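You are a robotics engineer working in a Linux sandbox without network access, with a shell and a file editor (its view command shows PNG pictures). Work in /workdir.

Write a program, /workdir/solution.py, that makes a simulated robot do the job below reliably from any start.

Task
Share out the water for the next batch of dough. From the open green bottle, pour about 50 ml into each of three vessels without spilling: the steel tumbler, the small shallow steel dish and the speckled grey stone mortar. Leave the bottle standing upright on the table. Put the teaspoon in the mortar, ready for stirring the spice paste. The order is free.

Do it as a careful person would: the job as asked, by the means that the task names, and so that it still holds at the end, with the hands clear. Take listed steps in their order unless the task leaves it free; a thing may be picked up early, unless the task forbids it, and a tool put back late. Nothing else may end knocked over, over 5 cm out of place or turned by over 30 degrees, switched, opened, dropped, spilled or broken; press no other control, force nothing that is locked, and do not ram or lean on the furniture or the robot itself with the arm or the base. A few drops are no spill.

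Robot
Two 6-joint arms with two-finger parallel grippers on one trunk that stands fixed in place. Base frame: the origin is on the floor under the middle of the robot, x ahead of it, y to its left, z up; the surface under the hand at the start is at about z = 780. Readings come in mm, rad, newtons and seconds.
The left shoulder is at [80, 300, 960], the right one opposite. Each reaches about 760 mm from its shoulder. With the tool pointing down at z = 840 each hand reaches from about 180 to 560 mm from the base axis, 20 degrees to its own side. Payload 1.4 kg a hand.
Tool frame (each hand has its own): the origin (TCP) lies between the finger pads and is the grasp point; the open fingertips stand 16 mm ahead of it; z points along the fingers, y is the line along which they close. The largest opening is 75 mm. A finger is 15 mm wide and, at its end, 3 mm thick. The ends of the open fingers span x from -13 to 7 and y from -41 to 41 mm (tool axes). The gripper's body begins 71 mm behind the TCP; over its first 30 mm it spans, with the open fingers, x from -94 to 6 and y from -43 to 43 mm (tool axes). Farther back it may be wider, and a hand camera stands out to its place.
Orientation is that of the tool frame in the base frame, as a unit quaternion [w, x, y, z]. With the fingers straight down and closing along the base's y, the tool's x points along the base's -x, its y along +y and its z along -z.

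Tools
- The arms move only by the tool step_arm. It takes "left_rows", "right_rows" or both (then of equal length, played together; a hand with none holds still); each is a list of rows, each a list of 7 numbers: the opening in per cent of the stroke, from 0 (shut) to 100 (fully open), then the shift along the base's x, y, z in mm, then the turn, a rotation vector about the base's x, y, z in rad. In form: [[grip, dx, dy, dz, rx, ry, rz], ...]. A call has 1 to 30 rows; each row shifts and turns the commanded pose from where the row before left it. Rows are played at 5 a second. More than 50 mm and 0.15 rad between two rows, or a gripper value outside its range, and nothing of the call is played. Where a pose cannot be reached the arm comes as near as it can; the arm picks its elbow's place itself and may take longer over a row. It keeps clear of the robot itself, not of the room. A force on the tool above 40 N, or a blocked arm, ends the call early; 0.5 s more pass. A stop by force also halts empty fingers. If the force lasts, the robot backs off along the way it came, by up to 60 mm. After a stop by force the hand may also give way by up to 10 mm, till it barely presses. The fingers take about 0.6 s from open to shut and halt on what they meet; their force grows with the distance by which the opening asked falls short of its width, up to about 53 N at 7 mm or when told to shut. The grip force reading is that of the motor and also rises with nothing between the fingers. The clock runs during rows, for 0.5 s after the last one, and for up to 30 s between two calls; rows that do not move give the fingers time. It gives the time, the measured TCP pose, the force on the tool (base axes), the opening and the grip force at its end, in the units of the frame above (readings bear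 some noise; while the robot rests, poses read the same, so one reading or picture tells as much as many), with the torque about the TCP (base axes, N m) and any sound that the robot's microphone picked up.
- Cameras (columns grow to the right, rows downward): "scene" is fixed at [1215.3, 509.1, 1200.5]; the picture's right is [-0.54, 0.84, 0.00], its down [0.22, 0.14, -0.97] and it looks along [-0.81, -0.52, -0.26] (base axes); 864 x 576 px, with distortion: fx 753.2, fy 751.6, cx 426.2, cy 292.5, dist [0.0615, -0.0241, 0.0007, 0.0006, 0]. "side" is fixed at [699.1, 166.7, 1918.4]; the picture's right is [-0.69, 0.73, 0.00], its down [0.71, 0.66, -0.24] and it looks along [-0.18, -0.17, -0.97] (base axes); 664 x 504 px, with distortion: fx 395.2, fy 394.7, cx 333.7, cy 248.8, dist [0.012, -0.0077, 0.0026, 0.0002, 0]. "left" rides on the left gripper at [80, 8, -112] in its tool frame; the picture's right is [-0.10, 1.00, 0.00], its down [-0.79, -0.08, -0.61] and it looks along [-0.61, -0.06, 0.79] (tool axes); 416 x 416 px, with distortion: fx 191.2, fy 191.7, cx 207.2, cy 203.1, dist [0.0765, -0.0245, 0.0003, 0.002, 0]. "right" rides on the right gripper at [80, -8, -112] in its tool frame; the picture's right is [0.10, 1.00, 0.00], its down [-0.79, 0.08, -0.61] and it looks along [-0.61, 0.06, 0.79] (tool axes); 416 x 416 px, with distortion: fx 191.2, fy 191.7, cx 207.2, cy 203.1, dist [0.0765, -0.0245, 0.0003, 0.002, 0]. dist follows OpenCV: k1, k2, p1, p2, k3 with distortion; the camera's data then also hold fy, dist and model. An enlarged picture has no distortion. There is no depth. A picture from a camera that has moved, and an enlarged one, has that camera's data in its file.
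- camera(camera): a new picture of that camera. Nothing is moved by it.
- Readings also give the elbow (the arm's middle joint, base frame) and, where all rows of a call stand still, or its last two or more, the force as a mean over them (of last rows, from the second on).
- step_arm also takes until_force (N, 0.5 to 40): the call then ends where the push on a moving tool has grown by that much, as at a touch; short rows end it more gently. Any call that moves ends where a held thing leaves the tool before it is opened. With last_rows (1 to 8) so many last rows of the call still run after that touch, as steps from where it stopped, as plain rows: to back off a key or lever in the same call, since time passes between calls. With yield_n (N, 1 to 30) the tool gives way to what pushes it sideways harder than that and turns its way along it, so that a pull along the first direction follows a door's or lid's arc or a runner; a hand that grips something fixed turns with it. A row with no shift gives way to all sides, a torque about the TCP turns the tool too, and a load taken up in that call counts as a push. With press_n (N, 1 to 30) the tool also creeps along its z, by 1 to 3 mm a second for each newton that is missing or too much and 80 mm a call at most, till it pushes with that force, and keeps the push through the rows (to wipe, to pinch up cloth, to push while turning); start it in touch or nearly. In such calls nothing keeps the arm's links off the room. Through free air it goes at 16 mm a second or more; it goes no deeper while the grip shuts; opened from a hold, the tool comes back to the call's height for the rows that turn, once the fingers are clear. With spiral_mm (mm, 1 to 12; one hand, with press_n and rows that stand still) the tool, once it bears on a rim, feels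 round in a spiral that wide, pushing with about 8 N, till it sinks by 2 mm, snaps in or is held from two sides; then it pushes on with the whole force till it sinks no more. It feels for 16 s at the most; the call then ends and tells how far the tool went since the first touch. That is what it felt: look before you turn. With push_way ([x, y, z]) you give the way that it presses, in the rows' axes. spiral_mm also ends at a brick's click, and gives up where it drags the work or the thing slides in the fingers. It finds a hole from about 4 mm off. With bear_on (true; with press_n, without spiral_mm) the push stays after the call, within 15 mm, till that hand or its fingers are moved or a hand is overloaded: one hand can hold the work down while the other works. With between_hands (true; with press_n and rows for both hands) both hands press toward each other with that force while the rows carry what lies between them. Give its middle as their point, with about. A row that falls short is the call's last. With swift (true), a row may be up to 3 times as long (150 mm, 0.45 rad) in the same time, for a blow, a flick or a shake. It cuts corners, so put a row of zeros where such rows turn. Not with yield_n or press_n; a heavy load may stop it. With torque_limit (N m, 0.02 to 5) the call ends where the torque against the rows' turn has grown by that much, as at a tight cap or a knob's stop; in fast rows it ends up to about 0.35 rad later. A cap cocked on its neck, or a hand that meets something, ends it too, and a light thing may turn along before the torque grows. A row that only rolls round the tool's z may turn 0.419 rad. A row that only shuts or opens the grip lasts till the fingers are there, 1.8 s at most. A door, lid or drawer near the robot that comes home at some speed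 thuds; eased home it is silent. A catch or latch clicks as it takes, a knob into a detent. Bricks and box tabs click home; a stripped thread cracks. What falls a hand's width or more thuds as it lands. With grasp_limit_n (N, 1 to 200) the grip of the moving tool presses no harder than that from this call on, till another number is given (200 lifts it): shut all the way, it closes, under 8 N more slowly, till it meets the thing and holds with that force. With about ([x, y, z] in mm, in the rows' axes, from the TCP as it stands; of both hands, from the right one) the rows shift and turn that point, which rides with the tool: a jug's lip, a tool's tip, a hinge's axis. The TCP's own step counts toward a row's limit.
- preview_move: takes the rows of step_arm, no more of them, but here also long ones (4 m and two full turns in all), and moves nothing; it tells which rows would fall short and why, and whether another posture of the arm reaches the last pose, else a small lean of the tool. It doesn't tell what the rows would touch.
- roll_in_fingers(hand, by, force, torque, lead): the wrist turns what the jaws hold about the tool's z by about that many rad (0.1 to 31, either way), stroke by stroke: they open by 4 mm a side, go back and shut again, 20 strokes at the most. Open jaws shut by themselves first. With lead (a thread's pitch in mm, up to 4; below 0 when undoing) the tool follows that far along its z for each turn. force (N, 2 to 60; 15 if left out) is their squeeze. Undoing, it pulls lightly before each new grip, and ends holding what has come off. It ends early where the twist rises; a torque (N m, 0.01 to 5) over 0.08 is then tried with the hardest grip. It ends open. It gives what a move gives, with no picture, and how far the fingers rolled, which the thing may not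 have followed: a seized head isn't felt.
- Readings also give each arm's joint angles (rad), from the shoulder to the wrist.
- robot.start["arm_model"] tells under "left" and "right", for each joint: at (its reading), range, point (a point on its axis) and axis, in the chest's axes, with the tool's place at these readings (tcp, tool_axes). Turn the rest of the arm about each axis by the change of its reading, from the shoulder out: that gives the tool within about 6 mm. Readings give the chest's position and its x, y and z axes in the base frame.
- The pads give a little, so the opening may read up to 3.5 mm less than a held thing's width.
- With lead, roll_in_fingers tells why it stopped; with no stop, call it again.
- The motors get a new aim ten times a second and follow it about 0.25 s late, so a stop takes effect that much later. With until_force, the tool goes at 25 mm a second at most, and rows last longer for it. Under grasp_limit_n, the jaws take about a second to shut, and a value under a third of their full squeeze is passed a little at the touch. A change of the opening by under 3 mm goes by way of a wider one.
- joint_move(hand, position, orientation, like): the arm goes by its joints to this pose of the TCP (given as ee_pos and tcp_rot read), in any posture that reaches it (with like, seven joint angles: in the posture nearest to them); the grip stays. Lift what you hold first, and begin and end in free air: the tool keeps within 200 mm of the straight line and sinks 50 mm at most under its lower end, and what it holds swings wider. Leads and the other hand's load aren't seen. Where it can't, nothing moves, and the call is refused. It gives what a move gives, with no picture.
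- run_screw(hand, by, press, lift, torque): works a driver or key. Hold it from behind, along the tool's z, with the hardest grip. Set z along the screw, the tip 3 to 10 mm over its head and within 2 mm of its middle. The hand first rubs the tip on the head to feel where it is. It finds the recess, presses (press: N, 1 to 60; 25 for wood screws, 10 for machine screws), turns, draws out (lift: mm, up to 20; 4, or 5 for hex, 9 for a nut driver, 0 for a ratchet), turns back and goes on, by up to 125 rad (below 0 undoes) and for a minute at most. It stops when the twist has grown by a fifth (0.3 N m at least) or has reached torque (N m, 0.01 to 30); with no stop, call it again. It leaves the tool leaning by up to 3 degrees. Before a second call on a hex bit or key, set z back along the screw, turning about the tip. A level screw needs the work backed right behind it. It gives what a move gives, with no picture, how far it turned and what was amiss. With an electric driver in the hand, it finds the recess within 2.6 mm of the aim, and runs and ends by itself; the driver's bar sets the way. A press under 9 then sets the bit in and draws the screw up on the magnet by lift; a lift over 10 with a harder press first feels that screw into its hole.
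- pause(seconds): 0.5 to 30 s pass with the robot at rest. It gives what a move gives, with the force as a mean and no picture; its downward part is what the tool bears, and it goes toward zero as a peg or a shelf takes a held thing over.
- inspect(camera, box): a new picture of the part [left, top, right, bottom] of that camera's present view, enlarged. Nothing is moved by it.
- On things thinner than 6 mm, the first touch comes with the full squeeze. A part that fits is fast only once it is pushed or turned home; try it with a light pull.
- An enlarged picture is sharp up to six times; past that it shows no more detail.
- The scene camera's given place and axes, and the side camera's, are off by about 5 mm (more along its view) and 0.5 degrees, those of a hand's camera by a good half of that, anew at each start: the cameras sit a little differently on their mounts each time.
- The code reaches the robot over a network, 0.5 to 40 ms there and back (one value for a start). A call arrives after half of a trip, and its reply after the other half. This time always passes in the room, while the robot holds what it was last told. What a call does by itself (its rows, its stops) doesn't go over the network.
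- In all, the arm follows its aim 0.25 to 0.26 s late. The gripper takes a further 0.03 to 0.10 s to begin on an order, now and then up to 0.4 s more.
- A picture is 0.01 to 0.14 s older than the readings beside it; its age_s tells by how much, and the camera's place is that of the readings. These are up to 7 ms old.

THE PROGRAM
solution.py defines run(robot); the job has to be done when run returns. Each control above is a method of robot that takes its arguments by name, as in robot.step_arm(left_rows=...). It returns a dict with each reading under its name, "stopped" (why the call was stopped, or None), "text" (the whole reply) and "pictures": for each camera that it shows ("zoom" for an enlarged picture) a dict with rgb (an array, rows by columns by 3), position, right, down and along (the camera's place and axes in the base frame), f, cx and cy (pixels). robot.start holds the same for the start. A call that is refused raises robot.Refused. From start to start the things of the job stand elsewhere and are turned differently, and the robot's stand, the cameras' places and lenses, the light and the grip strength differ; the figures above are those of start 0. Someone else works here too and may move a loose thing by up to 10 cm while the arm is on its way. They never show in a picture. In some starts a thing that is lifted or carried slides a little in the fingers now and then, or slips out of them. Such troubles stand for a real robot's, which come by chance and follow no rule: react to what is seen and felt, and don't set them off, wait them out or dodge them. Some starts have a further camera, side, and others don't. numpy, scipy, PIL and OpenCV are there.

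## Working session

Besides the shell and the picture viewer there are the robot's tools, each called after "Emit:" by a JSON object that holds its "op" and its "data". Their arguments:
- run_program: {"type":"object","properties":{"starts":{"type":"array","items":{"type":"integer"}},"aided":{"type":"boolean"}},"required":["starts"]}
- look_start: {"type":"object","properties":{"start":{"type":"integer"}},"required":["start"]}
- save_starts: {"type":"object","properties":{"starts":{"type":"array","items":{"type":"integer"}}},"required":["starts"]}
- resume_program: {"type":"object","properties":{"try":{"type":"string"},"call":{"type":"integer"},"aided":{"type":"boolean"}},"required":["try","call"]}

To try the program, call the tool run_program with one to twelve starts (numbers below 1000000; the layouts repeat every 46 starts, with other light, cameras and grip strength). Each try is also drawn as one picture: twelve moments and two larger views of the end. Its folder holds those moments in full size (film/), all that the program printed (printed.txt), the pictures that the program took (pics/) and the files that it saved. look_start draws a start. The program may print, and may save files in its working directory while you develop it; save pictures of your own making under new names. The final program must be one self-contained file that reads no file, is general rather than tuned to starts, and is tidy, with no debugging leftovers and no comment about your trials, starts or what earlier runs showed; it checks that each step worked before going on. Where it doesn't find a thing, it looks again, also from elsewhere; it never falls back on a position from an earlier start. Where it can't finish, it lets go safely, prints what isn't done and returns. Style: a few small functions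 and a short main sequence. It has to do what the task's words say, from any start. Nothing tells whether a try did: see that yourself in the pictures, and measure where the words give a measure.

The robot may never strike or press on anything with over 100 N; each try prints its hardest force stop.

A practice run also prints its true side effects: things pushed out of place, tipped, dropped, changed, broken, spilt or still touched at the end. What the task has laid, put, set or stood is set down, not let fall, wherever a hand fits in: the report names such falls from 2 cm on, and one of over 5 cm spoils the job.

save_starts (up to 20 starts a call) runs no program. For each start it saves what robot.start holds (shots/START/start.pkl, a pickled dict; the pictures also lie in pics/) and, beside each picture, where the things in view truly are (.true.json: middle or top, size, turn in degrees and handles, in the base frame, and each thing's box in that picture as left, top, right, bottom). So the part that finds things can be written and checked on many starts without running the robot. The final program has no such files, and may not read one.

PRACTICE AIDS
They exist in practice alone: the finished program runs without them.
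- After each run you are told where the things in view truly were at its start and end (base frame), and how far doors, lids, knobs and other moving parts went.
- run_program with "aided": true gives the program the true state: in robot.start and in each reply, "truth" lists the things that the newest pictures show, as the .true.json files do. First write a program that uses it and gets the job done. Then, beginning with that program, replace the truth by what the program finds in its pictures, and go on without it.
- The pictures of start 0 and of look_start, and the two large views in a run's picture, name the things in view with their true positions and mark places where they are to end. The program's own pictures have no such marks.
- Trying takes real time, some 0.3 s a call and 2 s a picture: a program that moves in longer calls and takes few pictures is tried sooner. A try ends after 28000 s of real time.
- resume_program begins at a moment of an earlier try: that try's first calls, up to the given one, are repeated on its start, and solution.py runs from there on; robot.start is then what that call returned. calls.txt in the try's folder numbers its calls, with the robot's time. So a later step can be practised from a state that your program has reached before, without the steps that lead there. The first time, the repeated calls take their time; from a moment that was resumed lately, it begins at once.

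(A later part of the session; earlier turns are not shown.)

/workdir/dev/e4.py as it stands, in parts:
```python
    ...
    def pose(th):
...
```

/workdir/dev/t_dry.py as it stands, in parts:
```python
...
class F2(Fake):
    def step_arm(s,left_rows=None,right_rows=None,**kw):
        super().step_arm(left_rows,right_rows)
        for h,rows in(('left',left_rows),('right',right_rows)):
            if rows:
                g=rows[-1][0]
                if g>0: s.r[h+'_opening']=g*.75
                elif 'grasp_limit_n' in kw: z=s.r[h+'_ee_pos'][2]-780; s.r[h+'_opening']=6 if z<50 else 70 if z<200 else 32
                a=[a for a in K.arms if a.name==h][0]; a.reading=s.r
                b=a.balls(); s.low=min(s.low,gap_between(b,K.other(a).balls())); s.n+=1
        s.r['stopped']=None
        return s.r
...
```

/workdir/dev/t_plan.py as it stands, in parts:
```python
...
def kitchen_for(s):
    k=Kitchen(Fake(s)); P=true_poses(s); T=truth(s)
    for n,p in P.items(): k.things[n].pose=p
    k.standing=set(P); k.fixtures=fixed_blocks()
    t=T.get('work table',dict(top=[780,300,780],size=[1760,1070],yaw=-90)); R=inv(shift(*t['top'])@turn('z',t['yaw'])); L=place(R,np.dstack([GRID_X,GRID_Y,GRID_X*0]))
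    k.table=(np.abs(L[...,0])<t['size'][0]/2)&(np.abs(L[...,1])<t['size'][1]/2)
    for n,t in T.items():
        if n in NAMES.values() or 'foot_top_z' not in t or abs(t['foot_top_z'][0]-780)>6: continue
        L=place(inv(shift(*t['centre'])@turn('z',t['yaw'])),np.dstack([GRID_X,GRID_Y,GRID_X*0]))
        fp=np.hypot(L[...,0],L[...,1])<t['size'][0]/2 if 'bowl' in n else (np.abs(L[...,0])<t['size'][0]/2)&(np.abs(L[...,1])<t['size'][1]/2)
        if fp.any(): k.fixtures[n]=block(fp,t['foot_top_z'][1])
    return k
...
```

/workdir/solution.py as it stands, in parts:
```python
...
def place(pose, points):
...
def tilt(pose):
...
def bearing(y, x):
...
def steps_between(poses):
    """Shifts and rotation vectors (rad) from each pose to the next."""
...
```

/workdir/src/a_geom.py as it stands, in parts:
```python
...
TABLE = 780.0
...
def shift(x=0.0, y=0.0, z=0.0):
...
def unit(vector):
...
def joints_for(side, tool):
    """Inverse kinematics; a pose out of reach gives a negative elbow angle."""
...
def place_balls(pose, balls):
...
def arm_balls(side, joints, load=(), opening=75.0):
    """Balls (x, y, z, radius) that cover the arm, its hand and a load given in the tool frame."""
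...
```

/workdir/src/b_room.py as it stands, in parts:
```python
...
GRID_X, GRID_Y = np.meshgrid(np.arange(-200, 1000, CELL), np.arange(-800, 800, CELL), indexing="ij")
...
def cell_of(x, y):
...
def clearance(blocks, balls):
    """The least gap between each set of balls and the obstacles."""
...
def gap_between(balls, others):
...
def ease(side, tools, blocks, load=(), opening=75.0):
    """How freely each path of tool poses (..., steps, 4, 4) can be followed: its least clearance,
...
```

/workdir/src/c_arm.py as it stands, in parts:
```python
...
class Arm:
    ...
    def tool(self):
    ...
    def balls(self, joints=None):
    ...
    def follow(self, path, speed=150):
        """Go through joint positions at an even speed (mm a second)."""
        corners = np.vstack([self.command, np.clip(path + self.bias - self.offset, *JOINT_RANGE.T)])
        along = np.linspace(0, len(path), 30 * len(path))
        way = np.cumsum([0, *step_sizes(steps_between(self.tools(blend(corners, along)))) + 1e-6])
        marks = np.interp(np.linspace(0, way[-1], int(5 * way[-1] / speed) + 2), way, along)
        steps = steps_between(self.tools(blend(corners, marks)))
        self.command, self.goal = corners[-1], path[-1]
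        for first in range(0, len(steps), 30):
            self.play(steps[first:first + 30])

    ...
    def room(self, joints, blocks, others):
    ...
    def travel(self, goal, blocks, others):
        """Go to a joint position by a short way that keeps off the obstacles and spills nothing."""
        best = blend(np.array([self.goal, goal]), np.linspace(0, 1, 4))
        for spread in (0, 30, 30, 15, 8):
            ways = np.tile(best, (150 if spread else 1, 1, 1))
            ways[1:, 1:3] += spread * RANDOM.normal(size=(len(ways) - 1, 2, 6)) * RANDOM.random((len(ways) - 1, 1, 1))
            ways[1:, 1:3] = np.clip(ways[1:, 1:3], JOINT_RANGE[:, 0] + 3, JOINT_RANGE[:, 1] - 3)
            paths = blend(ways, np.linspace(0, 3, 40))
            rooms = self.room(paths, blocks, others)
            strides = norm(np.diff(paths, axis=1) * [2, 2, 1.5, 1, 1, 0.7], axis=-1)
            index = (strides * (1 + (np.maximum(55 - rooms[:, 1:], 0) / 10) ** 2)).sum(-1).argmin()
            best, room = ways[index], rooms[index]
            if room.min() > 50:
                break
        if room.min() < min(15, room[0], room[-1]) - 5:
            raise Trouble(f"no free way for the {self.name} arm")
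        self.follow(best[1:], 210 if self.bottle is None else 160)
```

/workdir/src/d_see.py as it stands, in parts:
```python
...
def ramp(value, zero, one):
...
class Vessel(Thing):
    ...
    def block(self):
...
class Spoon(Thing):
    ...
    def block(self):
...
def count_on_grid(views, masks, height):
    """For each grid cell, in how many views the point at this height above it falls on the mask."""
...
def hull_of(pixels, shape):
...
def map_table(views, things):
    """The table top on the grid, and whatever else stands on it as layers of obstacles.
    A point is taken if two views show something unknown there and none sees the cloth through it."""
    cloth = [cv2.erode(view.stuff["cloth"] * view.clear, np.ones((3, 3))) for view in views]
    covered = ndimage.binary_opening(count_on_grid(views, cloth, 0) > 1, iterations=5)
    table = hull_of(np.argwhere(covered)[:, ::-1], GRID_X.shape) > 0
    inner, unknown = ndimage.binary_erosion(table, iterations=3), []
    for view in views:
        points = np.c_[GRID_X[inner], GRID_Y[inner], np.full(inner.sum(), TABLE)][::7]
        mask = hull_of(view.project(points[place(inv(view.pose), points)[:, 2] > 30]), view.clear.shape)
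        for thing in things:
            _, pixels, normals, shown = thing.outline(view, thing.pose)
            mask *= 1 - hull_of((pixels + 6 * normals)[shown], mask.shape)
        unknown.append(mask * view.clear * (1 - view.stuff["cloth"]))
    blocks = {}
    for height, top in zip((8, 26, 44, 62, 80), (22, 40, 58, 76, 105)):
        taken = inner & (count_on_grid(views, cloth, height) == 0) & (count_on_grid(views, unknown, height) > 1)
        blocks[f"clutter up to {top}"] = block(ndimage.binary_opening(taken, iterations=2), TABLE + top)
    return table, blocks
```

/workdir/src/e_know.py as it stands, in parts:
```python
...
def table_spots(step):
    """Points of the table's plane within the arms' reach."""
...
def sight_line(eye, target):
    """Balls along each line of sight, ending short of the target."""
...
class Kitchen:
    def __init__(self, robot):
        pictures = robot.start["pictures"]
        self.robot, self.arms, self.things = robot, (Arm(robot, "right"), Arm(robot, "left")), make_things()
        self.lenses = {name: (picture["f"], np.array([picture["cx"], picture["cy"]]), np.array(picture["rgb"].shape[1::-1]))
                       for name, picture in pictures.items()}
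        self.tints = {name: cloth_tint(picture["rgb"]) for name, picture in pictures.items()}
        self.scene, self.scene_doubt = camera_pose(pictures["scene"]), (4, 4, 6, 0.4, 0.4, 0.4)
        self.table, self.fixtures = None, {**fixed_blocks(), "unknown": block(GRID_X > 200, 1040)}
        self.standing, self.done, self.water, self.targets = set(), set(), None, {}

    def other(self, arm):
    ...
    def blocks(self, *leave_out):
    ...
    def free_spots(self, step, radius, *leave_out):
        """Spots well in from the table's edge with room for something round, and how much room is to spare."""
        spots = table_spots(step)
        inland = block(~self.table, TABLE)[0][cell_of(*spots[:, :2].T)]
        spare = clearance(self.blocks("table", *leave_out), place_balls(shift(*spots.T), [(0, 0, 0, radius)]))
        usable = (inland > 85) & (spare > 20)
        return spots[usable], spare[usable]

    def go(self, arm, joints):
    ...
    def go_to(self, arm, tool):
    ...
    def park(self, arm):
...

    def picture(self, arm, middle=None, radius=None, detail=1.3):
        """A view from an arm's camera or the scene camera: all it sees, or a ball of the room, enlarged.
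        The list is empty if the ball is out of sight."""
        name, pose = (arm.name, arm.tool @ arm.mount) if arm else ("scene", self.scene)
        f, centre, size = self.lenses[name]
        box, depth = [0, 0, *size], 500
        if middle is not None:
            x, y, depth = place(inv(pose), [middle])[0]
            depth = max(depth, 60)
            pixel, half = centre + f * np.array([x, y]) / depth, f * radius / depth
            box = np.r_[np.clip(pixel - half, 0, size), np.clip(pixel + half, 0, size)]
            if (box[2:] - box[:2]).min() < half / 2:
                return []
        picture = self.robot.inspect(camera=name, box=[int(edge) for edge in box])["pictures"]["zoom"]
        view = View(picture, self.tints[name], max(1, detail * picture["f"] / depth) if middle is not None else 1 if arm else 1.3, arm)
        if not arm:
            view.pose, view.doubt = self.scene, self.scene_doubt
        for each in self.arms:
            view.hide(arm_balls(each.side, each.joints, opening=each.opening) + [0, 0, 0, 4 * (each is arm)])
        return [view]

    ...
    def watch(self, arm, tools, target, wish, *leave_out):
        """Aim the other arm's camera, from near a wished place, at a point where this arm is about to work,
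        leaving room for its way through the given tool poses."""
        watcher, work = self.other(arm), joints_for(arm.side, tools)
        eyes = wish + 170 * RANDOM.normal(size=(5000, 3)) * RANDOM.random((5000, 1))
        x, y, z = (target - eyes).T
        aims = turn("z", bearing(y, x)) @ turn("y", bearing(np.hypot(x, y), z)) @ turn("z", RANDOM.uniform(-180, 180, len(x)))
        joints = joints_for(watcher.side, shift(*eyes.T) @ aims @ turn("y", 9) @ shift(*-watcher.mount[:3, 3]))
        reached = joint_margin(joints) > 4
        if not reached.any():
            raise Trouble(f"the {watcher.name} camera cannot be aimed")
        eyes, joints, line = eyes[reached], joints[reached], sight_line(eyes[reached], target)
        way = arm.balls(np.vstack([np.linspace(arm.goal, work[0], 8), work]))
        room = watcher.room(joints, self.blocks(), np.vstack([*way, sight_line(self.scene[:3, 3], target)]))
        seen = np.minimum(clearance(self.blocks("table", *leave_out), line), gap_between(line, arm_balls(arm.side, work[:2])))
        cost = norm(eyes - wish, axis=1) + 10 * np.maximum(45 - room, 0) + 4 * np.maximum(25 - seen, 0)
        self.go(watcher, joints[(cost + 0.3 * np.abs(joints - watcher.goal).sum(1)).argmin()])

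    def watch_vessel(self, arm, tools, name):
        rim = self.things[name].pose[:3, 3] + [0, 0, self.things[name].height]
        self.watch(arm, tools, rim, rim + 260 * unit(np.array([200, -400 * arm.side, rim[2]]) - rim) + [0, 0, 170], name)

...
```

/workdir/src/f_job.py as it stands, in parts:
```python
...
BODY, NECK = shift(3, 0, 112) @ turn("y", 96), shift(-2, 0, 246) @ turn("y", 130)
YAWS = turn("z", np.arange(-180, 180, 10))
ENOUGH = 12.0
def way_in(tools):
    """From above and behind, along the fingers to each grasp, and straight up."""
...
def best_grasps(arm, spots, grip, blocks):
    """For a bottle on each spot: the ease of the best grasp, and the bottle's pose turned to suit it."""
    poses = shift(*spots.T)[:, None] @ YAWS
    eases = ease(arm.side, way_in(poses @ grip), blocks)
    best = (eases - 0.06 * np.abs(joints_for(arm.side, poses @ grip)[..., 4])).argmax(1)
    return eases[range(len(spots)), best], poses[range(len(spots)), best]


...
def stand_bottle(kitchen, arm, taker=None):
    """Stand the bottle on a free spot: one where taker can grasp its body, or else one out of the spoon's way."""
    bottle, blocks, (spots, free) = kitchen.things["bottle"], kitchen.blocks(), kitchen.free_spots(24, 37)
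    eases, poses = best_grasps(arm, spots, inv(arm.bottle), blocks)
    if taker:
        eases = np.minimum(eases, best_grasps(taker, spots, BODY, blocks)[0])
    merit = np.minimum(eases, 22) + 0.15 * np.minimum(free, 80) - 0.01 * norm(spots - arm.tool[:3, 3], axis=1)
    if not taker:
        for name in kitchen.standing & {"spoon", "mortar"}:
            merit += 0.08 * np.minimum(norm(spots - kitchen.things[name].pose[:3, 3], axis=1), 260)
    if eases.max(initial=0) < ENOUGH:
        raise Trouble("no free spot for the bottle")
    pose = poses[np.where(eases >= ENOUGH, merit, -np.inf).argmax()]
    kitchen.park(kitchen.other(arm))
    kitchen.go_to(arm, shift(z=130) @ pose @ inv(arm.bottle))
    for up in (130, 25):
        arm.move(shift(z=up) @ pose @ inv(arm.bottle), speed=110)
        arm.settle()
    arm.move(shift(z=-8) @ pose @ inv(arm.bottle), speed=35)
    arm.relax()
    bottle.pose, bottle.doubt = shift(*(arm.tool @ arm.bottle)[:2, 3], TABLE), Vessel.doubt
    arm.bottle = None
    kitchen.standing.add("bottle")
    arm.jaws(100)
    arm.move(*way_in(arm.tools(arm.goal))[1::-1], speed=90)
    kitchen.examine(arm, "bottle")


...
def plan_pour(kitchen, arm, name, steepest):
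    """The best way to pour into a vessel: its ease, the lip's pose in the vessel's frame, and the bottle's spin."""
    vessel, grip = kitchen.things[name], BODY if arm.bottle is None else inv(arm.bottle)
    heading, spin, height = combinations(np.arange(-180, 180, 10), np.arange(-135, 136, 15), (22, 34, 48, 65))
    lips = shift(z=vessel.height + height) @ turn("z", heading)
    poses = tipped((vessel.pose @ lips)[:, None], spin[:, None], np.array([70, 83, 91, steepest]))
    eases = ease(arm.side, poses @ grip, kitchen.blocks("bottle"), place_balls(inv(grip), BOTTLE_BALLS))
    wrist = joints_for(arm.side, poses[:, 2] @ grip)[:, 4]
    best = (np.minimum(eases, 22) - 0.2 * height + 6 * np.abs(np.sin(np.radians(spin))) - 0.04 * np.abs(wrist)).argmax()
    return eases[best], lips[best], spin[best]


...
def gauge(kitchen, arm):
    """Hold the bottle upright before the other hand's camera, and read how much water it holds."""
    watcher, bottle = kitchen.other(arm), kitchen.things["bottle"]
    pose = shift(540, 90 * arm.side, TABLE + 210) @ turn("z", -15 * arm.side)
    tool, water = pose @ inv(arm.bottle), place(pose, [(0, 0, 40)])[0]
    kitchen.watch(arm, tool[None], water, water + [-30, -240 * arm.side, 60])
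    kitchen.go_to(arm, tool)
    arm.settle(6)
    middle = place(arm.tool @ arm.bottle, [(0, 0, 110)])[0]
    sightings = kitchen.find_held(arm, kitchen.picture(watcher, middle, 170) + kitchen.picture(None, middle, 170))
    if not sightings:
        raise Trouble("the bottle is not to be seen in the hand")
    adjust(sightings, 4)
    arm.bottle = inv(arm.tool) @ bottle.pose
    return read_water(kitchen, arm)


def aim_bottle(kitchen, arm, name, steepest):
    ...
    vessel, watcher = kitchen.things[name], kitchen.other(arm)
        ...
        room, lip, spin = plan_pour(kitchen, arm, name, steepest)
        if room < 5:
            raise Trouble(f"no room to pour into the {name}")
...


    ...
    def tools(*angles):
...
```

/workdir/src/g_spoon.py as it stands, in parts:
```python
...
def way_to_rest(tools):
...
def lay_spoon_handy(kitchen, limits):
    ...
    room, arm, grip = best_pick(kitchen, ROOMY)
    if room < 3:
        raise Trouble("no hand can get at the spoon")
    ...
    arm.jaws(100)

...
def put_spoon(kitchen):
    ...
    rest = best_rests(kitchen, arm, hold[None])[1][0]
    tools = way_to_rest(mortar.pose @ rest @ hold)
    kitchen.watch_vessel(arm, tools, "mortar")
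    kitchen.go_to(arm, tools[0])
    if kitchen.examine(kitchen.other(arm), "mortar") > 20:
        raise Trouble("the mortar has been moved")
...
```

```bash
cd /workdir && python3 - <<'E'
p='src/e_know.py'; s=open(p).read()
s=s.replace('''        room = watcher.room(joints, self.blocks(), np.vstack([*way, sight_line(self.scene[:3, 3], target)]))
        seen = np.minimum(clearance(self.blocks("table", *leave_out), line), gap_between(line, arm_balls(arm.side, work[:2])))
        cost = norm(eyes - wish, axis=1) + 10 * np.maximum(45 - room, 0) + 4 * np.maximum(25 - seen, 0)
''','''        room = np.minimum(watcher.room(joints, self.blocks(), way), gap_between(watcher.balls((joints + watcher.goal) / 2), arm.balls()))
        seen = np.min([clearance(self.blocks("table", *leave_out), line), gap_between(line, arm.balls(work[:2])),
                       gap_between(watcher.balls(joints), sight_line(self.scene[:3, 3], target)) - 30], 0)
        cost = norm(eyes - wish, axis=1) + 15 * np.maximum(60 - room, 0) + 3 * np.maximum(20 - seen, 0)
''')
s=s.replace('''        self.watch(arm, tools, rim, rim + 260 * unit(np.array([200, -400 * arm.side, rim[2]]) - rim) + [0, 0, 170], name)''',
'''        self.watch(arm, tools, rim, np.array([470, -arm.side * max(300 - arm.side * rim[1], 130), 1120]), name)''')
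open(p,'w').write(s)
p='src/f_job.py'; s=open(p).read()
s=s.replace('''    """For a bottle on each spot: the ease of the best grasp, and the bottle's pose turned to suit it."""
    poses = shift(*spots.T)[:, None] @ YAWS
    eases = ease(arm.side, way_in(poses @ grip), blocks)
    best = (eases - 0.06 * np.abs(joints_for(arm.side, poses @ grip)[..., 4])).argmax(1)
    return eases[range(len(spots)), best], poses[range(len(spots)), best]
''','''    """For a bottle on each spot: the ease of the best grasp, the bottle's pose turned to suit it, and how strained
    the arm is by a bent wrist or a stretched elbow."""
    poses = shift(*spots.T)[:, None] @ YAWS
    eases, joints = ease(arm.side, way_in(poses @ grip), blocks), joints_for(arm.side, poses @ grip)
    strain = 0.06 * np.abs(joints[..., 4]) + 0.15 * np.maximum(100 - joints[..., 2], 0)
    best = range(len(spots)), (eases - strain).argmax(1)
    return eases[best], poses[best], strain[best]
''')
s=s.replace('''    eases, poses = best_grasps(arm, spots, inv(arm.bottle), blocks)
    if taker:
        eases = np.minimum(eases, best_grasps(taker, spots, BODY, blocks)[0])
    merit = np.minimum(eases, 22) + 0.15 * np.minimum(free, 80) - 0.01 * norm(spots - arm.tool[:3, 3], axis=1)
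    if not taker:
        for name in kitchen.standing & {"spoon", "mortar"}:
            merit += 0.08 * np.minimum(norm(spots - kitchen.things[name].pose[:3, 3], axis=1), 260)
''','''    eases, poses, strain = best_grasps(arm, spots, inv(arm.bottle), blocks)
    merit = 0.15 * np.minimum(free, 70) - strain
    if taker:
        taken, _, strain = best_grasps(taker, spots, BODY, blocks)
        eases, merit = np.minimum(eases, taken), merit - strain
    else:
        for name in kitchen.standing & {"spoon", "mortar"}:
            merit += 0.08 * np.minimum(norm(spots - kitchen.things[name].pose[:3, 3], axis=1), 250)
''')
s=s.replace("np.where(eases >= ENOUGH, merit, -np.inf)","np.where(eases >= ENOUGH, merit + np.minimum(eases, 22), -np.inf)")
open(p,'w').write(s)
E
cd dev; (timeout 570 python3 t_dry.py $(seq 0 17) > /tmp/d0.txt 2>&1 &) ; timeout 570 python3 t_dry.py $(seq 18 35) > /tmp/d1.txt 2>&1; sleep 15; cat /tmp/d0.txt /tmp/d1.txt | cut -c1-130
```

```text
0 sim 202s calls 108 cpu 12 gap 40 lift:rN stand:r[ 535 -280] lift:r stand:r[344 199] lift_spoon:r
1 sim 205s calls 95 cpu 10 gap 47 lift:l stand:l[464 632] lift_spoon:r
2 sim 207s calls 110 cpu 9 gap 61 lift:r stand:r[319 151] lift_spoon:r lay_spoon_handy lift_spoon:r
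3 sim 199s calls 93 cpu 10 gap 56 lift:r stand:r[536   7] lift_spoon:r
4 sim 201s calls 108 cpu 12 gap 61 lift:rN stand:r[ 463 -279] lift:r stand:r[ 511 -136] lift_spoon:r
5 sim 183s calls 92 cpu 12 gap 33 lift:r stand:r[ 632 -304] lift_spoon:r
6 sim 184s calls 92 cpu 8 gap 60 lift:r stand:r[ 511 -136] lift_spoon:r
7 sim 214s calls 94 cpu 11 gap -13 lift:l stand:l[463 632] lift_spoon:r
8 sim 183s calls 92 cpu 8 gap 60 lift:r stand:r[559 -15] lift_spoon:r
9 sim 185s calls 92 cpu 10 gap 60 lift:r stand:r[416 152] lift_spoon:r
18 sim 207s calls 94 cpu 10 gap 56 lift:l stand:l[368 631] lift_spoon:r
19 sim 182s calls 92 cpu 9 gap 32 lift:r stand:r[ 632 -160] lift_spoon:r
20 sim 181s calls 92 cpu 7 gap 60 lift:r stand:r[415 127] lift_spoon:r
21 sim 193s calls 92 cpu 8 gap 58 lift:r stand:r[344 199] lift_spoon:r
22 sim 185s calls 92 cpu 8 gap 57 lift:r stand:r[368 199] lift_spoon:r
23 sim 213s calls 109 cpu 12 gap 60 lift:rN stand:r[ 511 -136] lift:r stand:r[511 -40] lift_spoon:r
24 sim 213s calls 108 cpu 9 gap 62 lift:rN stand:r[ 367 -184] lift:r stand:r[367 175] lift_spoon:r
25 sim 186s calls 92 cpu 7 gap 61 lift:r stand:r[415 152] lift_spoon:r
26 sim 190s calls 92 cpu 8 gap 55 lift:r stand:r[ 560 -280] lift_spoon:r
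Traceback (most recent call last):
  File "/workdir/dev/t_dry.py", line 35, in <module>
    G['run'](K.robot); print(s,f'sim {K.robot.t:.0f}s calls {K.robot.n} cpu {time.time()-t0:.0f} gap {K.robot.low:.0f}',*log,flush
    ~~~~~~~~^^^^^^^^^
  File "/workdir/src/g_spoon.py", line 186, in run
    attempt(kitchen, "spoon", put_spoon)
    ~~~~~~~^^^^^^^^^^^^^^^^^^^^^^^^^^^^^
  File "/workdir/src/g_spoon.py", line 171, in attempt
    step(kitchen, *details)
    ~~~~^^^^^^^^^^^^^^^^^^^
  File "/workdir/src/g_spoon.py", line 119, in put_spoon
    kitchen.go_to(arm, tools[0])
    ~~~~~~~~~~~~~^^^^^^^^^^^^^^^
  File "/workdir/src/e_know.py", line 52, in go_to
    self.go(arm, joints_for(arm.side, tool))
    ~~~~~~~^^^^^^^^^^^^^^^^^^^^^^^^^^^^^^^^^
  File "/workdir/src/e_know.py", line 49, in go
    arm.travel(joints, self.blocks(), self.other(arm).balls())
    ~~~~~~~~~~^^^^^^^^^^^^^^^^^^^^^^^^^^^^^^^^^^^^^^^^^^^^^^^^
  File "/workdir/src/c_arm.py", line 124, in travel
    self.follow(best[1:], 210 if self.bottle is None else 160)
    ~~~~~~~~~~~^^^^^^^^^^^^^^^^^^^^^^^^^^^^^^^^^^^^^^^^^^^^^^^
  File "/workdir/src/c_arm.py", line 78, in follow
    self.play(steps[first:first + 30])
    ~~~~~~~~~^^^^^^^^^^^^^^^^^^^^^^^^^
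  File "/workdir/src/c_arm.py", line 57, in play
    self.reading = self.robot.step_arm(**{self.name + "_rows": rows}, **options)
                   ~~~~~~~~~~~~~~~~~~~^^^^^^^^^^^^^^^^^^^^^^^^^^^^^^^^^^^^^^^^^^
  File "/workdir/dev/t_dry.py", line 6, in step_arm
    super().step_arm(left_rows,right_rows)
    ~~~~~~~~~~~~~~~~^^^^^^^^^^^^^^^^^^^^^^
  File "/workdir/dev/fake.py", line 15, in step_arm
    assert np.linalg.norm(r[1:4])<=50 and np.linalg.norm(r[4:])<=.15,r
           ^^^^^^^^^^^^^^^^^^^^^^^^^^^^^^^^^^^^^^^^^^^^^^^^^^^^^^^^^
AssertionError: [0, 1.7755683936863988, -22.892403411350188, 17.54335384974388, -0.020973136540011567, -0.12206788551660971, -0.09
```

```bash
cd /workdir && tail -3 /tmp/d0.txt | cut -c1-200; python3 - <<'E'
p='src/c_arm.py'; s=open(p).read()
s=s.replace("210 if self.bottle is None else 160","195 if self.bottle is None else 160").replace("np.linspace(0, len(path), 30 * len(path))","np.linspace(0, len(path), 300)")
open(p,'w').write(s)
p='src/d_see.py'; s=open(p).read()
s=s.replace('''    """The table top on the grid, and whatever else''','''    """Where on the grid the bare cloth was seen, and whatever else''')
s=s.replace('''    covered = ndimage.binary_opening(count_on_grid(views, cloth, 0) > 1, iterations=5)
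    table = hull_of(np.argwhere(covered)[:, ::-1], GRID_X.shape) > 0
''','''    bare = count_on_grid(views, cloth, 0)
    table = hull_of(np.argwhere(ndimage.binary_opening(bare > 1, iterations=5))[:, ::-1], GRID_X.shape) > 0
''')
s=s.replace("    return table, blocks","    return table & ndimage.binary_closing(bare > 0, iterations=2), blocks")
open(p,'w').write(s)
p='src/e_know.py'; s=open(p).read()
s=s.replace('''        """Spots well in from the table's edge with room for something round, and how much room is to spare."""
        spots = table_spots(step)
        inland = block(~self.table, TABLE)[0][cell_of(*spots[:, :2].T)]
        spare = clearance(self.blocks("table", *leave_out), place_balls(shift(*spots.T), [(0, 0, 0, radius)]))
        usable = (inland > 85) & (spare > 20)
''','''        """Spots of bare cloth with room for something round, and how much room is to spare."""
        spots, blocks = table_spots(step), {**self.blocks(*leave_out), "table": block(~self.bare, TABLE)}
        spare = clearance(blocks, place_balls(shift(*spots.T), [(0, 0, 0, radius)]))
        usable = (spare > 20) & (np.abs(spots[:, 1]) < 480)
''').replace("self.table","self.bare")
open(p,'w').write(s)
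p='dev/t_plan.py'; s=open(p).read()
s=s.replace("k.table=","k.bare=")
open(p,'w').write(s)
p='dev/t_dry.py'; s=open(p).read()
s=s.replace("b=a.balls(); s.low","b=a.balls(); g=gap_between(b,K.other(a).balls())\n                if g<20: import traceback; print(h,round(g),[f.name for f in traceback.extract_stack()][-7:-1],a.tool[:3,3],K.other(a).tool[:3,3],K.other(a).joints)\n                s.low")
open(p,'w').write(s)
E
cd dev; (timeout 570 python3 t_dry.py 7 10 11 12 13 14 15 16 17 > /tmp/d0.txt 2>&1 &) ; timeout 570 python3 t_dry.py $(seq 27 35) 1 > /tmp/d1.txt 2>&1; sleep 5; cat /tmp/d0.txt /tmp/d1.txt | cut -c1-230
```

```text
8 sim 183s calls 92 cpu 8 gap 60 lift:r stand:r[559 -15] lift_spoon:r
9 sim 185s calls 92 cpu 10 gap 60 lift:r stand:r[416 152] lift_spoon:r
10 sim 204s calls 94 cpu 13 gap -1 lift:l stand:l[463 631] lift_spoon:r
right 0 ['gauge', 'watch', 'go', 'travel', 'follow', 'play'] [ 506.29 -188.91 1063.05] [ 317.52 -340.71 1019.62] [-64.51  57.36  20.98  41.86   0.62 -69.96]
right -14 ['gauge', 'watch', 'go', 'travel', 'follow', 'play'] [ 531.39 -156.14 1066.49] [ 317.52 -340.71 1019.62] [-64.51  57.36  20.98  41.86   0.62 -69.96]
7 sim 210s calls 93 cpu 20 gap -14 lift:l stand:l[463 152] lift_spoon:r
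right -2 ['gauge', 'watch', 'go', 'travel', 'follow', 'play'] [ 429.08 -152.39 1197.07] [ 347.54 -332.28 1019.62] [-63.84  57.45  20.74  42.3   -7.43 -74.68]
right -15 ['gauge', 'watch', 'go', 'travel', 'follow', 'play'] [ 474.5  -128.9  1167.41] [ 347.54 -332.28 1019.62] [-63.84  57.45  20.74  42.3   -7.43 -74.68]
mortar: no free way for the left arm
right -15 ['<module>', 'run', 'attempt', 'back_off', 'jaws', 'play'] [ 474.5  -128.9  1167.41] [ 347.54 -332.28 1019.62] [-63.84  57.45  20.74  42.3   -7.43 -74.68]
right 7 ['gauge', 'watch', 'go', 'travel', 'follow', 'play'] [ 490.62 -160.25 1171.78] [ 347.54 -332.28 1019.62] [-63.84  57.45  20.74  42.3   -7.43 -74.68]
right -1 ['gauge', 'watch', 'go', 'travel', 'follow', 'play'] [ 484.81 -141.46 1159.4 ] [ 347.54 -332.28 1019.62] [-63.84  57.4515 sim 178s calls 92 cpu 14 gap 58 lift:r stand:r[416 128] lift_spoon:r
16 sim 185s calls 92 cpu 11 gap 59 lift:r stand:r[416 128] lift_spoon:r
17 sim 203s calls 109 cpu 13 gap 56 lift:lN stand:l[416 151] lift:l stand:l[560 248] lift_spoon:r
'play'] [ 499.24 -123.66 1137.02] [ 347.54 -332.28 1019.62] [-63.84  57.45  20.74  42.3   -7.43 -74.68]
10 sim 288s calls 124 cpu 27 gap -16 lift:l stand:l[463 199] lift_spoon:r
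11 sim 186s calls 92 cpu 11 gap 59 lift:r stand:r[559 -87] lift_spoon:r
12 sim 196s calls 93 cpu 11 gap 60 lift:r stand:r[ 583 -112] lift_spoon:r
13 sim 210s calls 108 cpu 11 gap 61 lift:rN stand:r[ 464 -279] lift:r stand:r[ 631 -207] lift_spoon:r
14 sim 186s calls 93 cpu 8 gap 60 lift:r stand:r[512 -40] lift_spoon:r
15 sim 186s calls 92 cpu 8 gap 60 lift:r stand:r[416 128] lift_spoon:r
16 sim 190s calls 92 cpu 9 gap 58 lift:r stand:r[415 127] lift_spoon:r
27 sim 189s calls 93 cpu 12 gap 60 lift:r stand:r[464 -63] lift_spoon:r
28 sim 214s calls 109 cpu 13 gap 53 lift:rN stand:r[ 463 -279] lift:r stand:r[ 631 -208] lift_spoon:r
29 sim 190s calls 92 cpu 11 gap 60 lift:r stand:r[ 583 -207] lift_spoon:r
30 sim 190s calls 93 cpu 10 gap 60 lift:r stand:r[ 512 -135] lift_spoon:r
31 sim 183s calls 92 cpu 11 gap 63 lift:r stand:r[ 607 -135] lift_spoon:r
32 sim 190s calls 92 cpu 12 gap 61 lift:r stand:r[488  56] lift_spoon:r
33 sim 191s calls 92 cpu 11 gap 50 lift:r stand:r[ 656 -208] lift_spoon:r
34 sim 189s calls 92 cpu 8 gap 66 lift:r stand:r[511 -39] lift_spoon:r
35 sim 194s calls 92 cpu 8 gap 43 lift:r stand:r[ 584 -207] lift_spoon:r
1 sim 195s calls 93 cpu 10 gap 48 lift:l stand:l[512 152] lift_spoon:r
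```

```bash
cd /workdir && python3 - <<'E'
p='src/c_arm.py'; s=open(p).read()
s=s.replace("if room.min() < min(15, room[0], room[-1]) - 5:","if room.min() < min(15, room[0], max(room[-1], 0)) - 5:")
open(p,'w').write(s)
p='src/e_know.py'; s=open(p).read()
s=s.replace('''        """Aim the other arm's camera, from near a wished place, at a point where this arm is about to work,
        leaving room for its way through the given tool poses."""''','''        """Bring an arm to the first of the tool poses that it is to work through, and aim the other arm's camera at
        the target from near a wished place."""''')
s=s.replace('''        way = arm.balls(np.vstack([np.linspace(arm.goal, work[0], 8), work]))
        room = np.minimum(watcher.room(joints, self.blocks(), way), gap_between(watcher.balls((joints + watcher.goal) / 2), arm.balls()))
''','''        room = watcher.room(joints, self.blocks(), arm.balls(work))
''')
s=s.replace('''        self.go(watcher, joints[(cost + 0.3 * np.abs(joints - watcher.goal).sum(1)).argmin()])
''','''        self.go_both(arm, work[0], joints[(cost + 0.3 * np.abs(joints - watcher.goal).sum(1)).argmin()])
''')
s=s.replace('''    def picture(self''','''    def go_both(self, arm, joints, other_joints):
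        """Move both arms, one after the other, in an order that keeps them apart."""
        other = self.other(arm)
        way, other_way = arm.balls(np.linspace(arm.goal, joints, 9)), other.balls(np.linspace(other.goal, other_joints, 9))
        first, last = (min(gap_between(way, other_way[k]).min(), gap_between(other_way, way[-1 - k]).min()) for k in (0, -1))
        if max(first, last) < 15:
            self.park(other)
        elif last > first:
            self.go(other, other_joints)
        self.go(arm, joints)
        self.go(other, other_joints)

    def picture(self''',1)
open(p,'w').write(s)
p='src/f_job.py'; s=open(p).read()
s=s.replace('''[-30, -240 * arm.side, 60])
    kitchen.go_to(arm, tool)
''','''[-30, -240 * arm.side, 60])
''').replace('''tools, name)
        kitchen.go_to(arm, tools[0])
''','''tools, name)
''')
s=s.replace('''    wrist = joints_for(arm.side, poses[:, 2] @ grip)[:, 4]
    best = (np.minimum(eases, 22) - 0.2 * height + 6 * np.abs(np.sin(np.radians(spin))) - 0.04 * np.abs(wrist)).argmax()
''','''    _, _, elbow, _, wrist, _ = joints_for(arm.side, poses[:, 2] @ grip).T
    eases = np.minimum(eases, 22) * (0.3 + 0.7 * ramp(elbow, 20, 65))
    best = (eases - 0.2 * height + 6 * np.abs(np.sin(np.radians(spin))) - 0.04 * np.abs(wrist)).argmax()
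''').replace("        if room < 5:","        if room < 3:")
open(p,'w').write(s)
p='src/g_spoon.py'; s=open(p).read()
s=s.replace('''    tools = way_to_rest(mortar.pose @ rest @ hold)
    kitchen.watch_vessel(arm, tools, "mortar")
    kitchen.go_to(arm, tools[0])
''','''    kitchen.watch_vessel(arm, way_to_rest(mortar.pose @ rest @ hold), "mortar")
''')
open(p,'w').write(s)
E
cat > dev/hook.py <<'E'


# ---------------------------------------------------------------- DEV HOOKS
import pickle, time, traceback
np.set_printoptions(precision=1, suppress=True, linewidth=200)
NAMES = {'bottle': 'green water bottle', 'tumbler': 'steel tumbler', 'dish': 'small steel dish', 'mortar': 'mortar', 'spoon': 'teaspoon'}
LOG, REC, TRUTH, STATE = [], [], {}, {'t': 0}
def say(*a):
    LOG.append(f"{STATE['t']:.0f} " + ' '.join(str(x) for x in a)); open('log.txt', 'w').write('\n'.join(LOG) + '\n')
class Spy:
    def __init__(s, r): s.r, s.start, s.Refused = r, r.start, r.Refused
    def __getattr__(s, n):
        def call(**k):
            o = getattr(s.r, n)(**k); STATE['t'] = o.get('t', STATE['t']); STATE['calls'] = STATE.get('calls', 0) + 1
            for t in o.get('truth') or []: TRUTH[t['name']] = t
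            if n == 'inspect': STATE['pic'] = {k: v for k, v in o['pictures']['zoom'].items() if k != 'rgb'}; STATE['n'] = STATE.get('n', -1) + 1
            return o
        return call
def true_of(n):
    t = TRUTH.get(NAMES[n])
    return t and f"true {t['centre']} yaw {t.get('yaw')} tilt {t.get('tilt')} z {t.get('foot_top_z')}"
def believed(k, n):
    p = k.things[n].pose; c = place(p, [(-47, 0, 7) if n == 'spoon' else (0, 0, k.things[n].height / 2)])[0]
    return f"{n} {c} tilt {tilt(p):.1f} " + (f"yaw {bearing(p[1, 0], p[0, 0]):.0f} " if n == 'spoon' else '') + f"votes {k.things[n].votes:.2f} {true_of(n)}"
def wrap(owner, name, after):
    f = owner[name] if isinstance(owner, dict) else getattr(owner, name)
    def g(*a, **k):
        r = f(*a, **k); after(r, *a, **k); return r
    owner.__setitem__(name, g) if isinstance(owner, dict) else setattr(owner, name, g)
def rec_picture(r, k, arm, middle=None, *a, **kw):
    if r:
        v = r[0]; REC.append(dict(n=STATE['n'], t=STATE['t'], by=[f.name for f in traceback.extract_stack()][-5:-2], name=arm.name if arm else 'scene', pic=STATE['pic'], pose=v.pose, pixel=v.pixel,
            tint=k.tints[arm.name if arm else 'scene'], clear=np.packbits(v.clear > 0), things={n: t.pose for n, t in k.things.items()}, truth=dict(TRUTH), tools={a.name: (a.tool, a.bottle, a.spoon) for a in k.arms}, expected=getattr(k, 'expected', None)))
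def err(arm):
    s = steps_between(np.array([arm.tools(arm.goal), arm.tool]))[0]; R = arm.tool[:3, :3]
    return f"err(tool) {s[:3] @ R} {np.degrees(s[3:]) @ R} bias {arm.bias}"
G = globals()
wrap(Kitchen, 'picture', rec_picture)
wrap(Kitchen, 'survey', lambda r, k, *a: [say('survey', believed(k, n)) for n in k.standing] + [say(a.name, 'offset', a.offset, 'mount', a.mount[:3, 3]) for a in k.arms] + [cv2.imwrite('map.png', np.maximum(np.max([(d == 0) * min(2 * (top - TABLE) + 60, 255) for n, (d, top) in k.blocks('table').items()], 0), k.bare * 50).astype(np.uint8)[::-1, ::-1])])
wrap(Kitchen, 'examine', lambda r, k, arm, n: say(f'examine {r:.1f}', believed(k, n), 'off', arm.offset))
wrap(Arm, 'settle', lambda r, arm, *a: say('  settle', arm.name[0], arm.tool[:3, 3], err(arm)))
wrap(Arm, 'jaws', lambda r, arm, g, **k: say('  jaws', arm.name[0], g, arm.opening, arm.tool[:3, 3], err(arm), 'call', STATE['calls']))
wrap(G, 'aim_bottle', lambda r, k, arm, n, *a: say('aim', believed(k, 'bottle'), '|', believed(k, n), 'spin', r[1], 'head', round(bearing(r[0][1, 0], r[0][0, 0])), 'h', r[0][2, 3] - TABLE, 'grip', (inv(BODY) @ inv(arm.bottle))[:3, 3]))
wrap(G, 'tip', lambda r, arm, m, s, angle: say(f'tip want {angle:.2f} reached {r:.2f}'))
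wrap(G, 'gauge', lambda r, k, arm: say(f'gauge {r:.1f}', believed(k, 'bottle'), 'grip', (inv(BODY) @ inv(arm.bottle))[:3, 3], 'call', STATE['calls']))
_run = run
def run(robot):
    t0 = time.time()
    try: _run(Spy(robot))
    except Exception: print(traceback.format_exc()[-1500:])
    finally: pickle.dump(REC, open('rec.pkl', 'wb')); print('sim', STATE['t'], 'real', round(time.time() - t0), *STATE.get('brief', []))
E
cat > dev/stub.py <<'E'


def read_water(kitchen, arm):
    middle = place(kitchen.things["bottle"].pose, [(0, 0, 30)])[0]
    for camera in (kitchen.other(arm), None):
        kitchen.picture(camera, middle, 62, 0.5)
    return getattr(kitchen, "expected", 175.0)


def check_spoon(kitchen, arm):
    rim = kitchen.things["mortar"].pose[:3, 3] + [0, 0, 80]
    for camera in (arm, kitchen.other(arm), None):
        kitchen.picture(camera, rim, 130)
E
cat > build.sh <<'E'
cd /workdir; cat src/[a-z]_*.py "$@" > solution.py; python3 -m py_compile solution.py && wc -l solution.py
E
sh build.sh dev/stub.py dev/hook.py; df -h /workdir | tail -1; cd dev;  (timeout 570 python3 t_dry.py 7 10 18 2 > /tmp/d0.txt 2>&1 &) ; timeout 570 python3 t_dry.py 35 1 17 20 4 > /tmp/d1.txt 2>&1; sleep 5; cat /tmp/d0.txt /tmp/d1.txt | cut -c1-230
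```

```text
1288 solution.py
/dev/vda        252G  1.9G   80G   3% /
7 sim 207s calls 93 cpu 11 gap 54 lift:l stand:l[463 152] lift_spoon:r
10 sim 199s calls 93 cpu 11 gap 34 lift:l stand:l[463 199] lift_spoon:r
18 sim 191s calls 93 cpu 9 gap 60 lift:l stand:l[487 247] lift_spoon:r
2 sim 205s calls 111 cpu 8 gap 60 lift:r stand:r[319 151] lift_spoon:r lay_spoon_handy lift_spoon:r
35 sim 183s calls 92 cpu 10 gap 47 lift:r stand:r[ 584 -208] lift_spoon:r
1 sim 205s calls 94 cpu 10 gap 60 lift:l stand:l[511 152] lift_spoon:r
17 sim 204s calls 109 cpu 9 gap 60 lift:lN stand:l[415 152] lift:l stand:l[560 248] lift_spoon:r
20 sim 187s calls 92 cpu 9 gap 58 lift:r stand:r[415 127] lift_spoon:r
4 sim 206s calls 108 cpu 8 gap 60 lift:rN stand:r[ 463 -279] lift:r stand:r[ 512 -136] lift_spoon:r
```

Emit:
{"op": "run_program", "data": {"starts": [0,3,1,35], "aided": true}}

```text
start 0: the program ran to its end; ended at 316 s after 222 calls; force stops 0; side effects: none; picture: runs/010_start0/film.png
truly, at the start (base frame, mm): green water bottle middle [320.0, -188.0, 907.0], turned 103.0 degrees; steel tumbler middle [511.0, -135.0, 828.0], turned -168.0 degrees; small steel dish middle [434.0, 46.0, 795.0], turned -66.0 degrees; mortar middle [457.0, -432.0, 825.0], turned -164.0 degrees; teaspoon middle [298.0, -422.0, 787.0], turned 89.0 degrees; bottle cap middle [330.0, -90.0, 789.0], turned -90.0 degrees; striped board middle [672.0, 309.0, 788.0], turned -73.0 degrees; hanging ring middle [622.0, 463.0, 785.0], turned to -0.4 degrees (shut -1.0, open 100.0); dough strand middle [710.0, 305.0, 798.0]; kitchen scale tare button middle [654.0, -505.0, 799.0], slid to -0.0 (shut 0.0, open 2.0); kitchen scale middle [740.0, -450.0, 789.0], turned -90.0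 degrees; dough scrap middle [726.0, 34.0, 794.0]; dough lump middle [780.0, 88.0, 812.0]; dough ring middle [824.0, 369.0, 786.0]; dough ring middle [828.0, 344.0, 786.0]; dough ring middle [822.0, 393.0, 786.0]
truly, at the end (base frame, mm): green water bottle middle [631.0, -235.0, 907.0], turned 125.0 degrees; steel tumbler middle [511.0, -135.0, 828.0], turned -168.0 degrees; small steel dish middle [434.0, 46.0, 795.0], turned -66.0 degrees; mortar middle [457.0, -432.0, 825.0], turned -164.0 degrees; teaspoon middle [446.0, -471.0, 859.0], turned 86.0 degrees; pail lid middle [600.0, 720.0, 1048.0], turned -90.0 degrees
truly, parts that move: hanging ring turns from -1 (shut) to 100 (open) degrees: -0.4 at the start, -0.4 to -0.4 on the way, -0.4 at the end; kitchen scale tare button slides from 0 (shut) to 2 (open) mm: -0 at the start, -0 to -0 on the way, -0 at the end
sim 315.6 real 1080

start 3: the program ran to its end; ended at 394 s after 261 calls; force stops 0; side effects: none; picture: runs/010_start3/film.png
truly, at the start (base frame, mm): green water bottle middle [438.0, -166.0, 907.0], turned -17.0 degrees; steel tumbler middle [610.0, -122.0, 828.0], turned 150.0 degrees; small steel dish middle [389.0, 73.0, 795.0], turned -71.0 degrees; mortar middle [402.0, -458.0, 825.0], turned 102.0 degrees; work table top [805.0, 350.0, 780.0], turned -90.0 degrees; teaspoon middle [317.0, -316.0, 787.0], turned 148.0 degrees; bottle cap middle [330.0, -40.0, 789.0], turned -90.0 degrees; striped board middle [672.0, 359.0, 788.0], turned -73.0 degrees; kitchen scale tare button middle [654.0, -455.0, 799.0], slid to -0.0 (shut 0.0, open 2.0); hanging ring middle [622.0, 513.0, 785.0], turned to -0.4 degrees (shut -1.0, open 100.0); dough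 strand middle [710.0, 355.0, 798.0]; kitchen scale middle [740.0, -400.0, 789.0], turned -90.0 degrees; dough scrap middle [726.0, 84.0, 794.0]; dough lump middle [780.0, 138.0, 812.0]; steel mixing bowl middle [785.0, 98.0, 821.0], turned -90.0 degrees; dough ring middle [828.0, 394.0, 786.0]
truly, at the end (base frame, mm): green water bottle middle [522.0, -11.0, 907.0], turned 30.0 degrees; steel tumbler middle [610.0, -122.0, 828.0], turned 150.0 degrees; small steel dish middle [389.0, 73.0, 795.0], turned -71.0 degrees; mortar middle [402.0, -458.0, 825.0], turned 102.0 degrees; work table top [805.0, 350.0, 780.0], turned -90.0 degrees; teaspoon middle [382.0, -491.0, 858.0], turned 73.0 degrees
truly, parts that move: kitchen scale tare button slides from 0 (shut) to 2 (open) mm: -0 at the start, -0 to -0 on the way, -0 at the end; hanging ring turns from -1 (shut) to 100 (open) degrees: -0.4 at the start, -0.4 to -0.4 on the way, -0.4 at the end
mortar: the bottle has been moved
mortar: the bottle has been moved
spoon: the fingers missed the spoon
sim 394.4 real 1277

start 1: the program ran to its end; ended at 345 s after 224 calls; force stops 0; side effects: none; picture: runs/010_start1/film.png
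truly, at the start (base frame, mm): green water bottle middle [308.0, -183.0, 907.0], turned -7.0 degrees; steel tumbler middle [623.0, -182.0, 828.0], turned 138.0 degrees; small steel dish middle [476.0, -1.0, 795.0], turned 138.0 degrees; mortar middle [465.0, -240.0, 825.0], turned 112.0 degrees; work table top [805.0, 350.0, 780.0], turned -90.0 degrees; teaspoon middle [299.0, -289.0, 787.0], turned -145.0 degrees; bottle cap middle [330.0, -40.0, 789.0], turned -90.0 degrees; striped board middle [672.0, 359.0, 788.0], turned -73.0 degrees; hanging ring middle [622.0, 513.0, 785.0], turned to -0.4 degrees (shut -1.0, open 100.0); dough strand middle [710.0, 355.0, 798.0]; kitchen scale tare button middle [654.0, -455.0, 799.0], slid to -0.0 (shut 0.0, open 2.0); dough scrap middle [726.0, 84.0, 794.0]; dough lump middle [780.0, 138.0, 812.0]; steel mixing bowl middle [785.0, 98.0, 821.0], turned -90.0 degrees
truly, at the end (base frame, mm): green water bottle middle [393.0, 159.0, 907.0], turned -1.0 degrees; steel tumbler middle [623.0, -182.0, 828.0], turned 138.0 degrees; small steel dish middle [476.0, -1.0, 795.0], turned 138.0 degrees; mortar middle [465.0, -240.0, 825.0], turned 112.0 degrees; work table top [805.0, 350.0, 780.0], turned -90.0 degrees; teaspoon middle [480.0, -267.0, 853.0], turned 82.0 degrees
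truly, parts that move: hanging ring turns from -1 (shut) to 100 (open) degrees: -0.4 at the start, -0.4 to -0.4 on the way, -0.4 at the end; kitchen scale tare button slides from 0 (shut) to 2 (open) mm: -0 at the start, -0 to -0 on the way, -0 at the end
sim 344.5 real 1120

start 35: the program ran to its end; ended at 416 s after 258 calls; force stops 0; side effects: teaspoon was let fall 4 cm into its place; picture: runs/010_start35/film.png
truly, at the start (base frame, mm): green water bottle middle [529.0, -167.0, 907.0], turned 78.0 degrees; steel tumbler middle [575.0, -54.0, 828.0], turned 10.0 degrees; small steel dish middle [360.0, 43.0, 795.0], turned 65.0 degrees; mortar middle [487.0, -520.0, 825.0], turned -38.0 degrees; work table top [805.0, 300.0, 780.0], turned -90.0 degrees; teaspoon middle [322.0, -197.0, 787.0], turned 95.0 degrees; bottle cap middle [330.0, -90.0, 789.0], turned -90.0 degrees; striped board middle [672.0, 309.0, 788.0], turned -73.0 degrees; hanging ring middle [622.0, 463.0, 785.0], turned to -0.4 degrees (shut -1.0, open 100.0); dough strand middle [710.0, 305.0, 798.0]; kitchen scale tare button middle [654.0, -505.0, 799.0], slid to -0.0 (shut 0.0, open 2.0); kitchen scale middle [740.0, -450.0, 789.0], turned -90.0 degrees; dough scrap middle [726.0, 34.0, 794.0]; dough lump middle [780.0, 88.0, 812.0]; dough ring middle [824.0, 369.0, 786.0]; dough ring middle [828.0, 344.0, 786.0]
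truly, at the end (base frame, mm): green water bottle middle [356.0, 203.0, 907.0], turned 111.0 degrees; steel tumbler middle [575.0, -54.0, 828.0], turned 10.0 degrees; small steel dish middle [360.0, 43.0, 795.0], turned 65.0 degrees; mortar middle [487.0, -520.0, 825.0], turned -38.0 degrees; work table top [805.0, 300.0, 780.0], turned -90.0 degrees; teaspoon middle [518.0, -525.0, 854.0], turned -173.0 degrees; pail lid middle [600.0, 720.0, 1048.0], turned -90.0 degrees
truly, parts that move: hanging ring turns from -1 (shut) to 100 (open) degrees: -0.4 at the start, -0.4 to -0.4 on the way, -0.4 at the end; kitchen scale tare button slides from 0 (shut) to 2 (open) mm: -0 at the start, -0 to -0 on the way, -0 at the end
spoon: the fingers missed the spoon
spoon: the right arm was stopped (stopped in row 5 (right hand): the held thing left the tool; the commanded pose is now the measured one)
spoon: no hand can get at the spoon
spoon: no hand can get at the spoon
Not done: spoon
sim 416.1 real 1249
```

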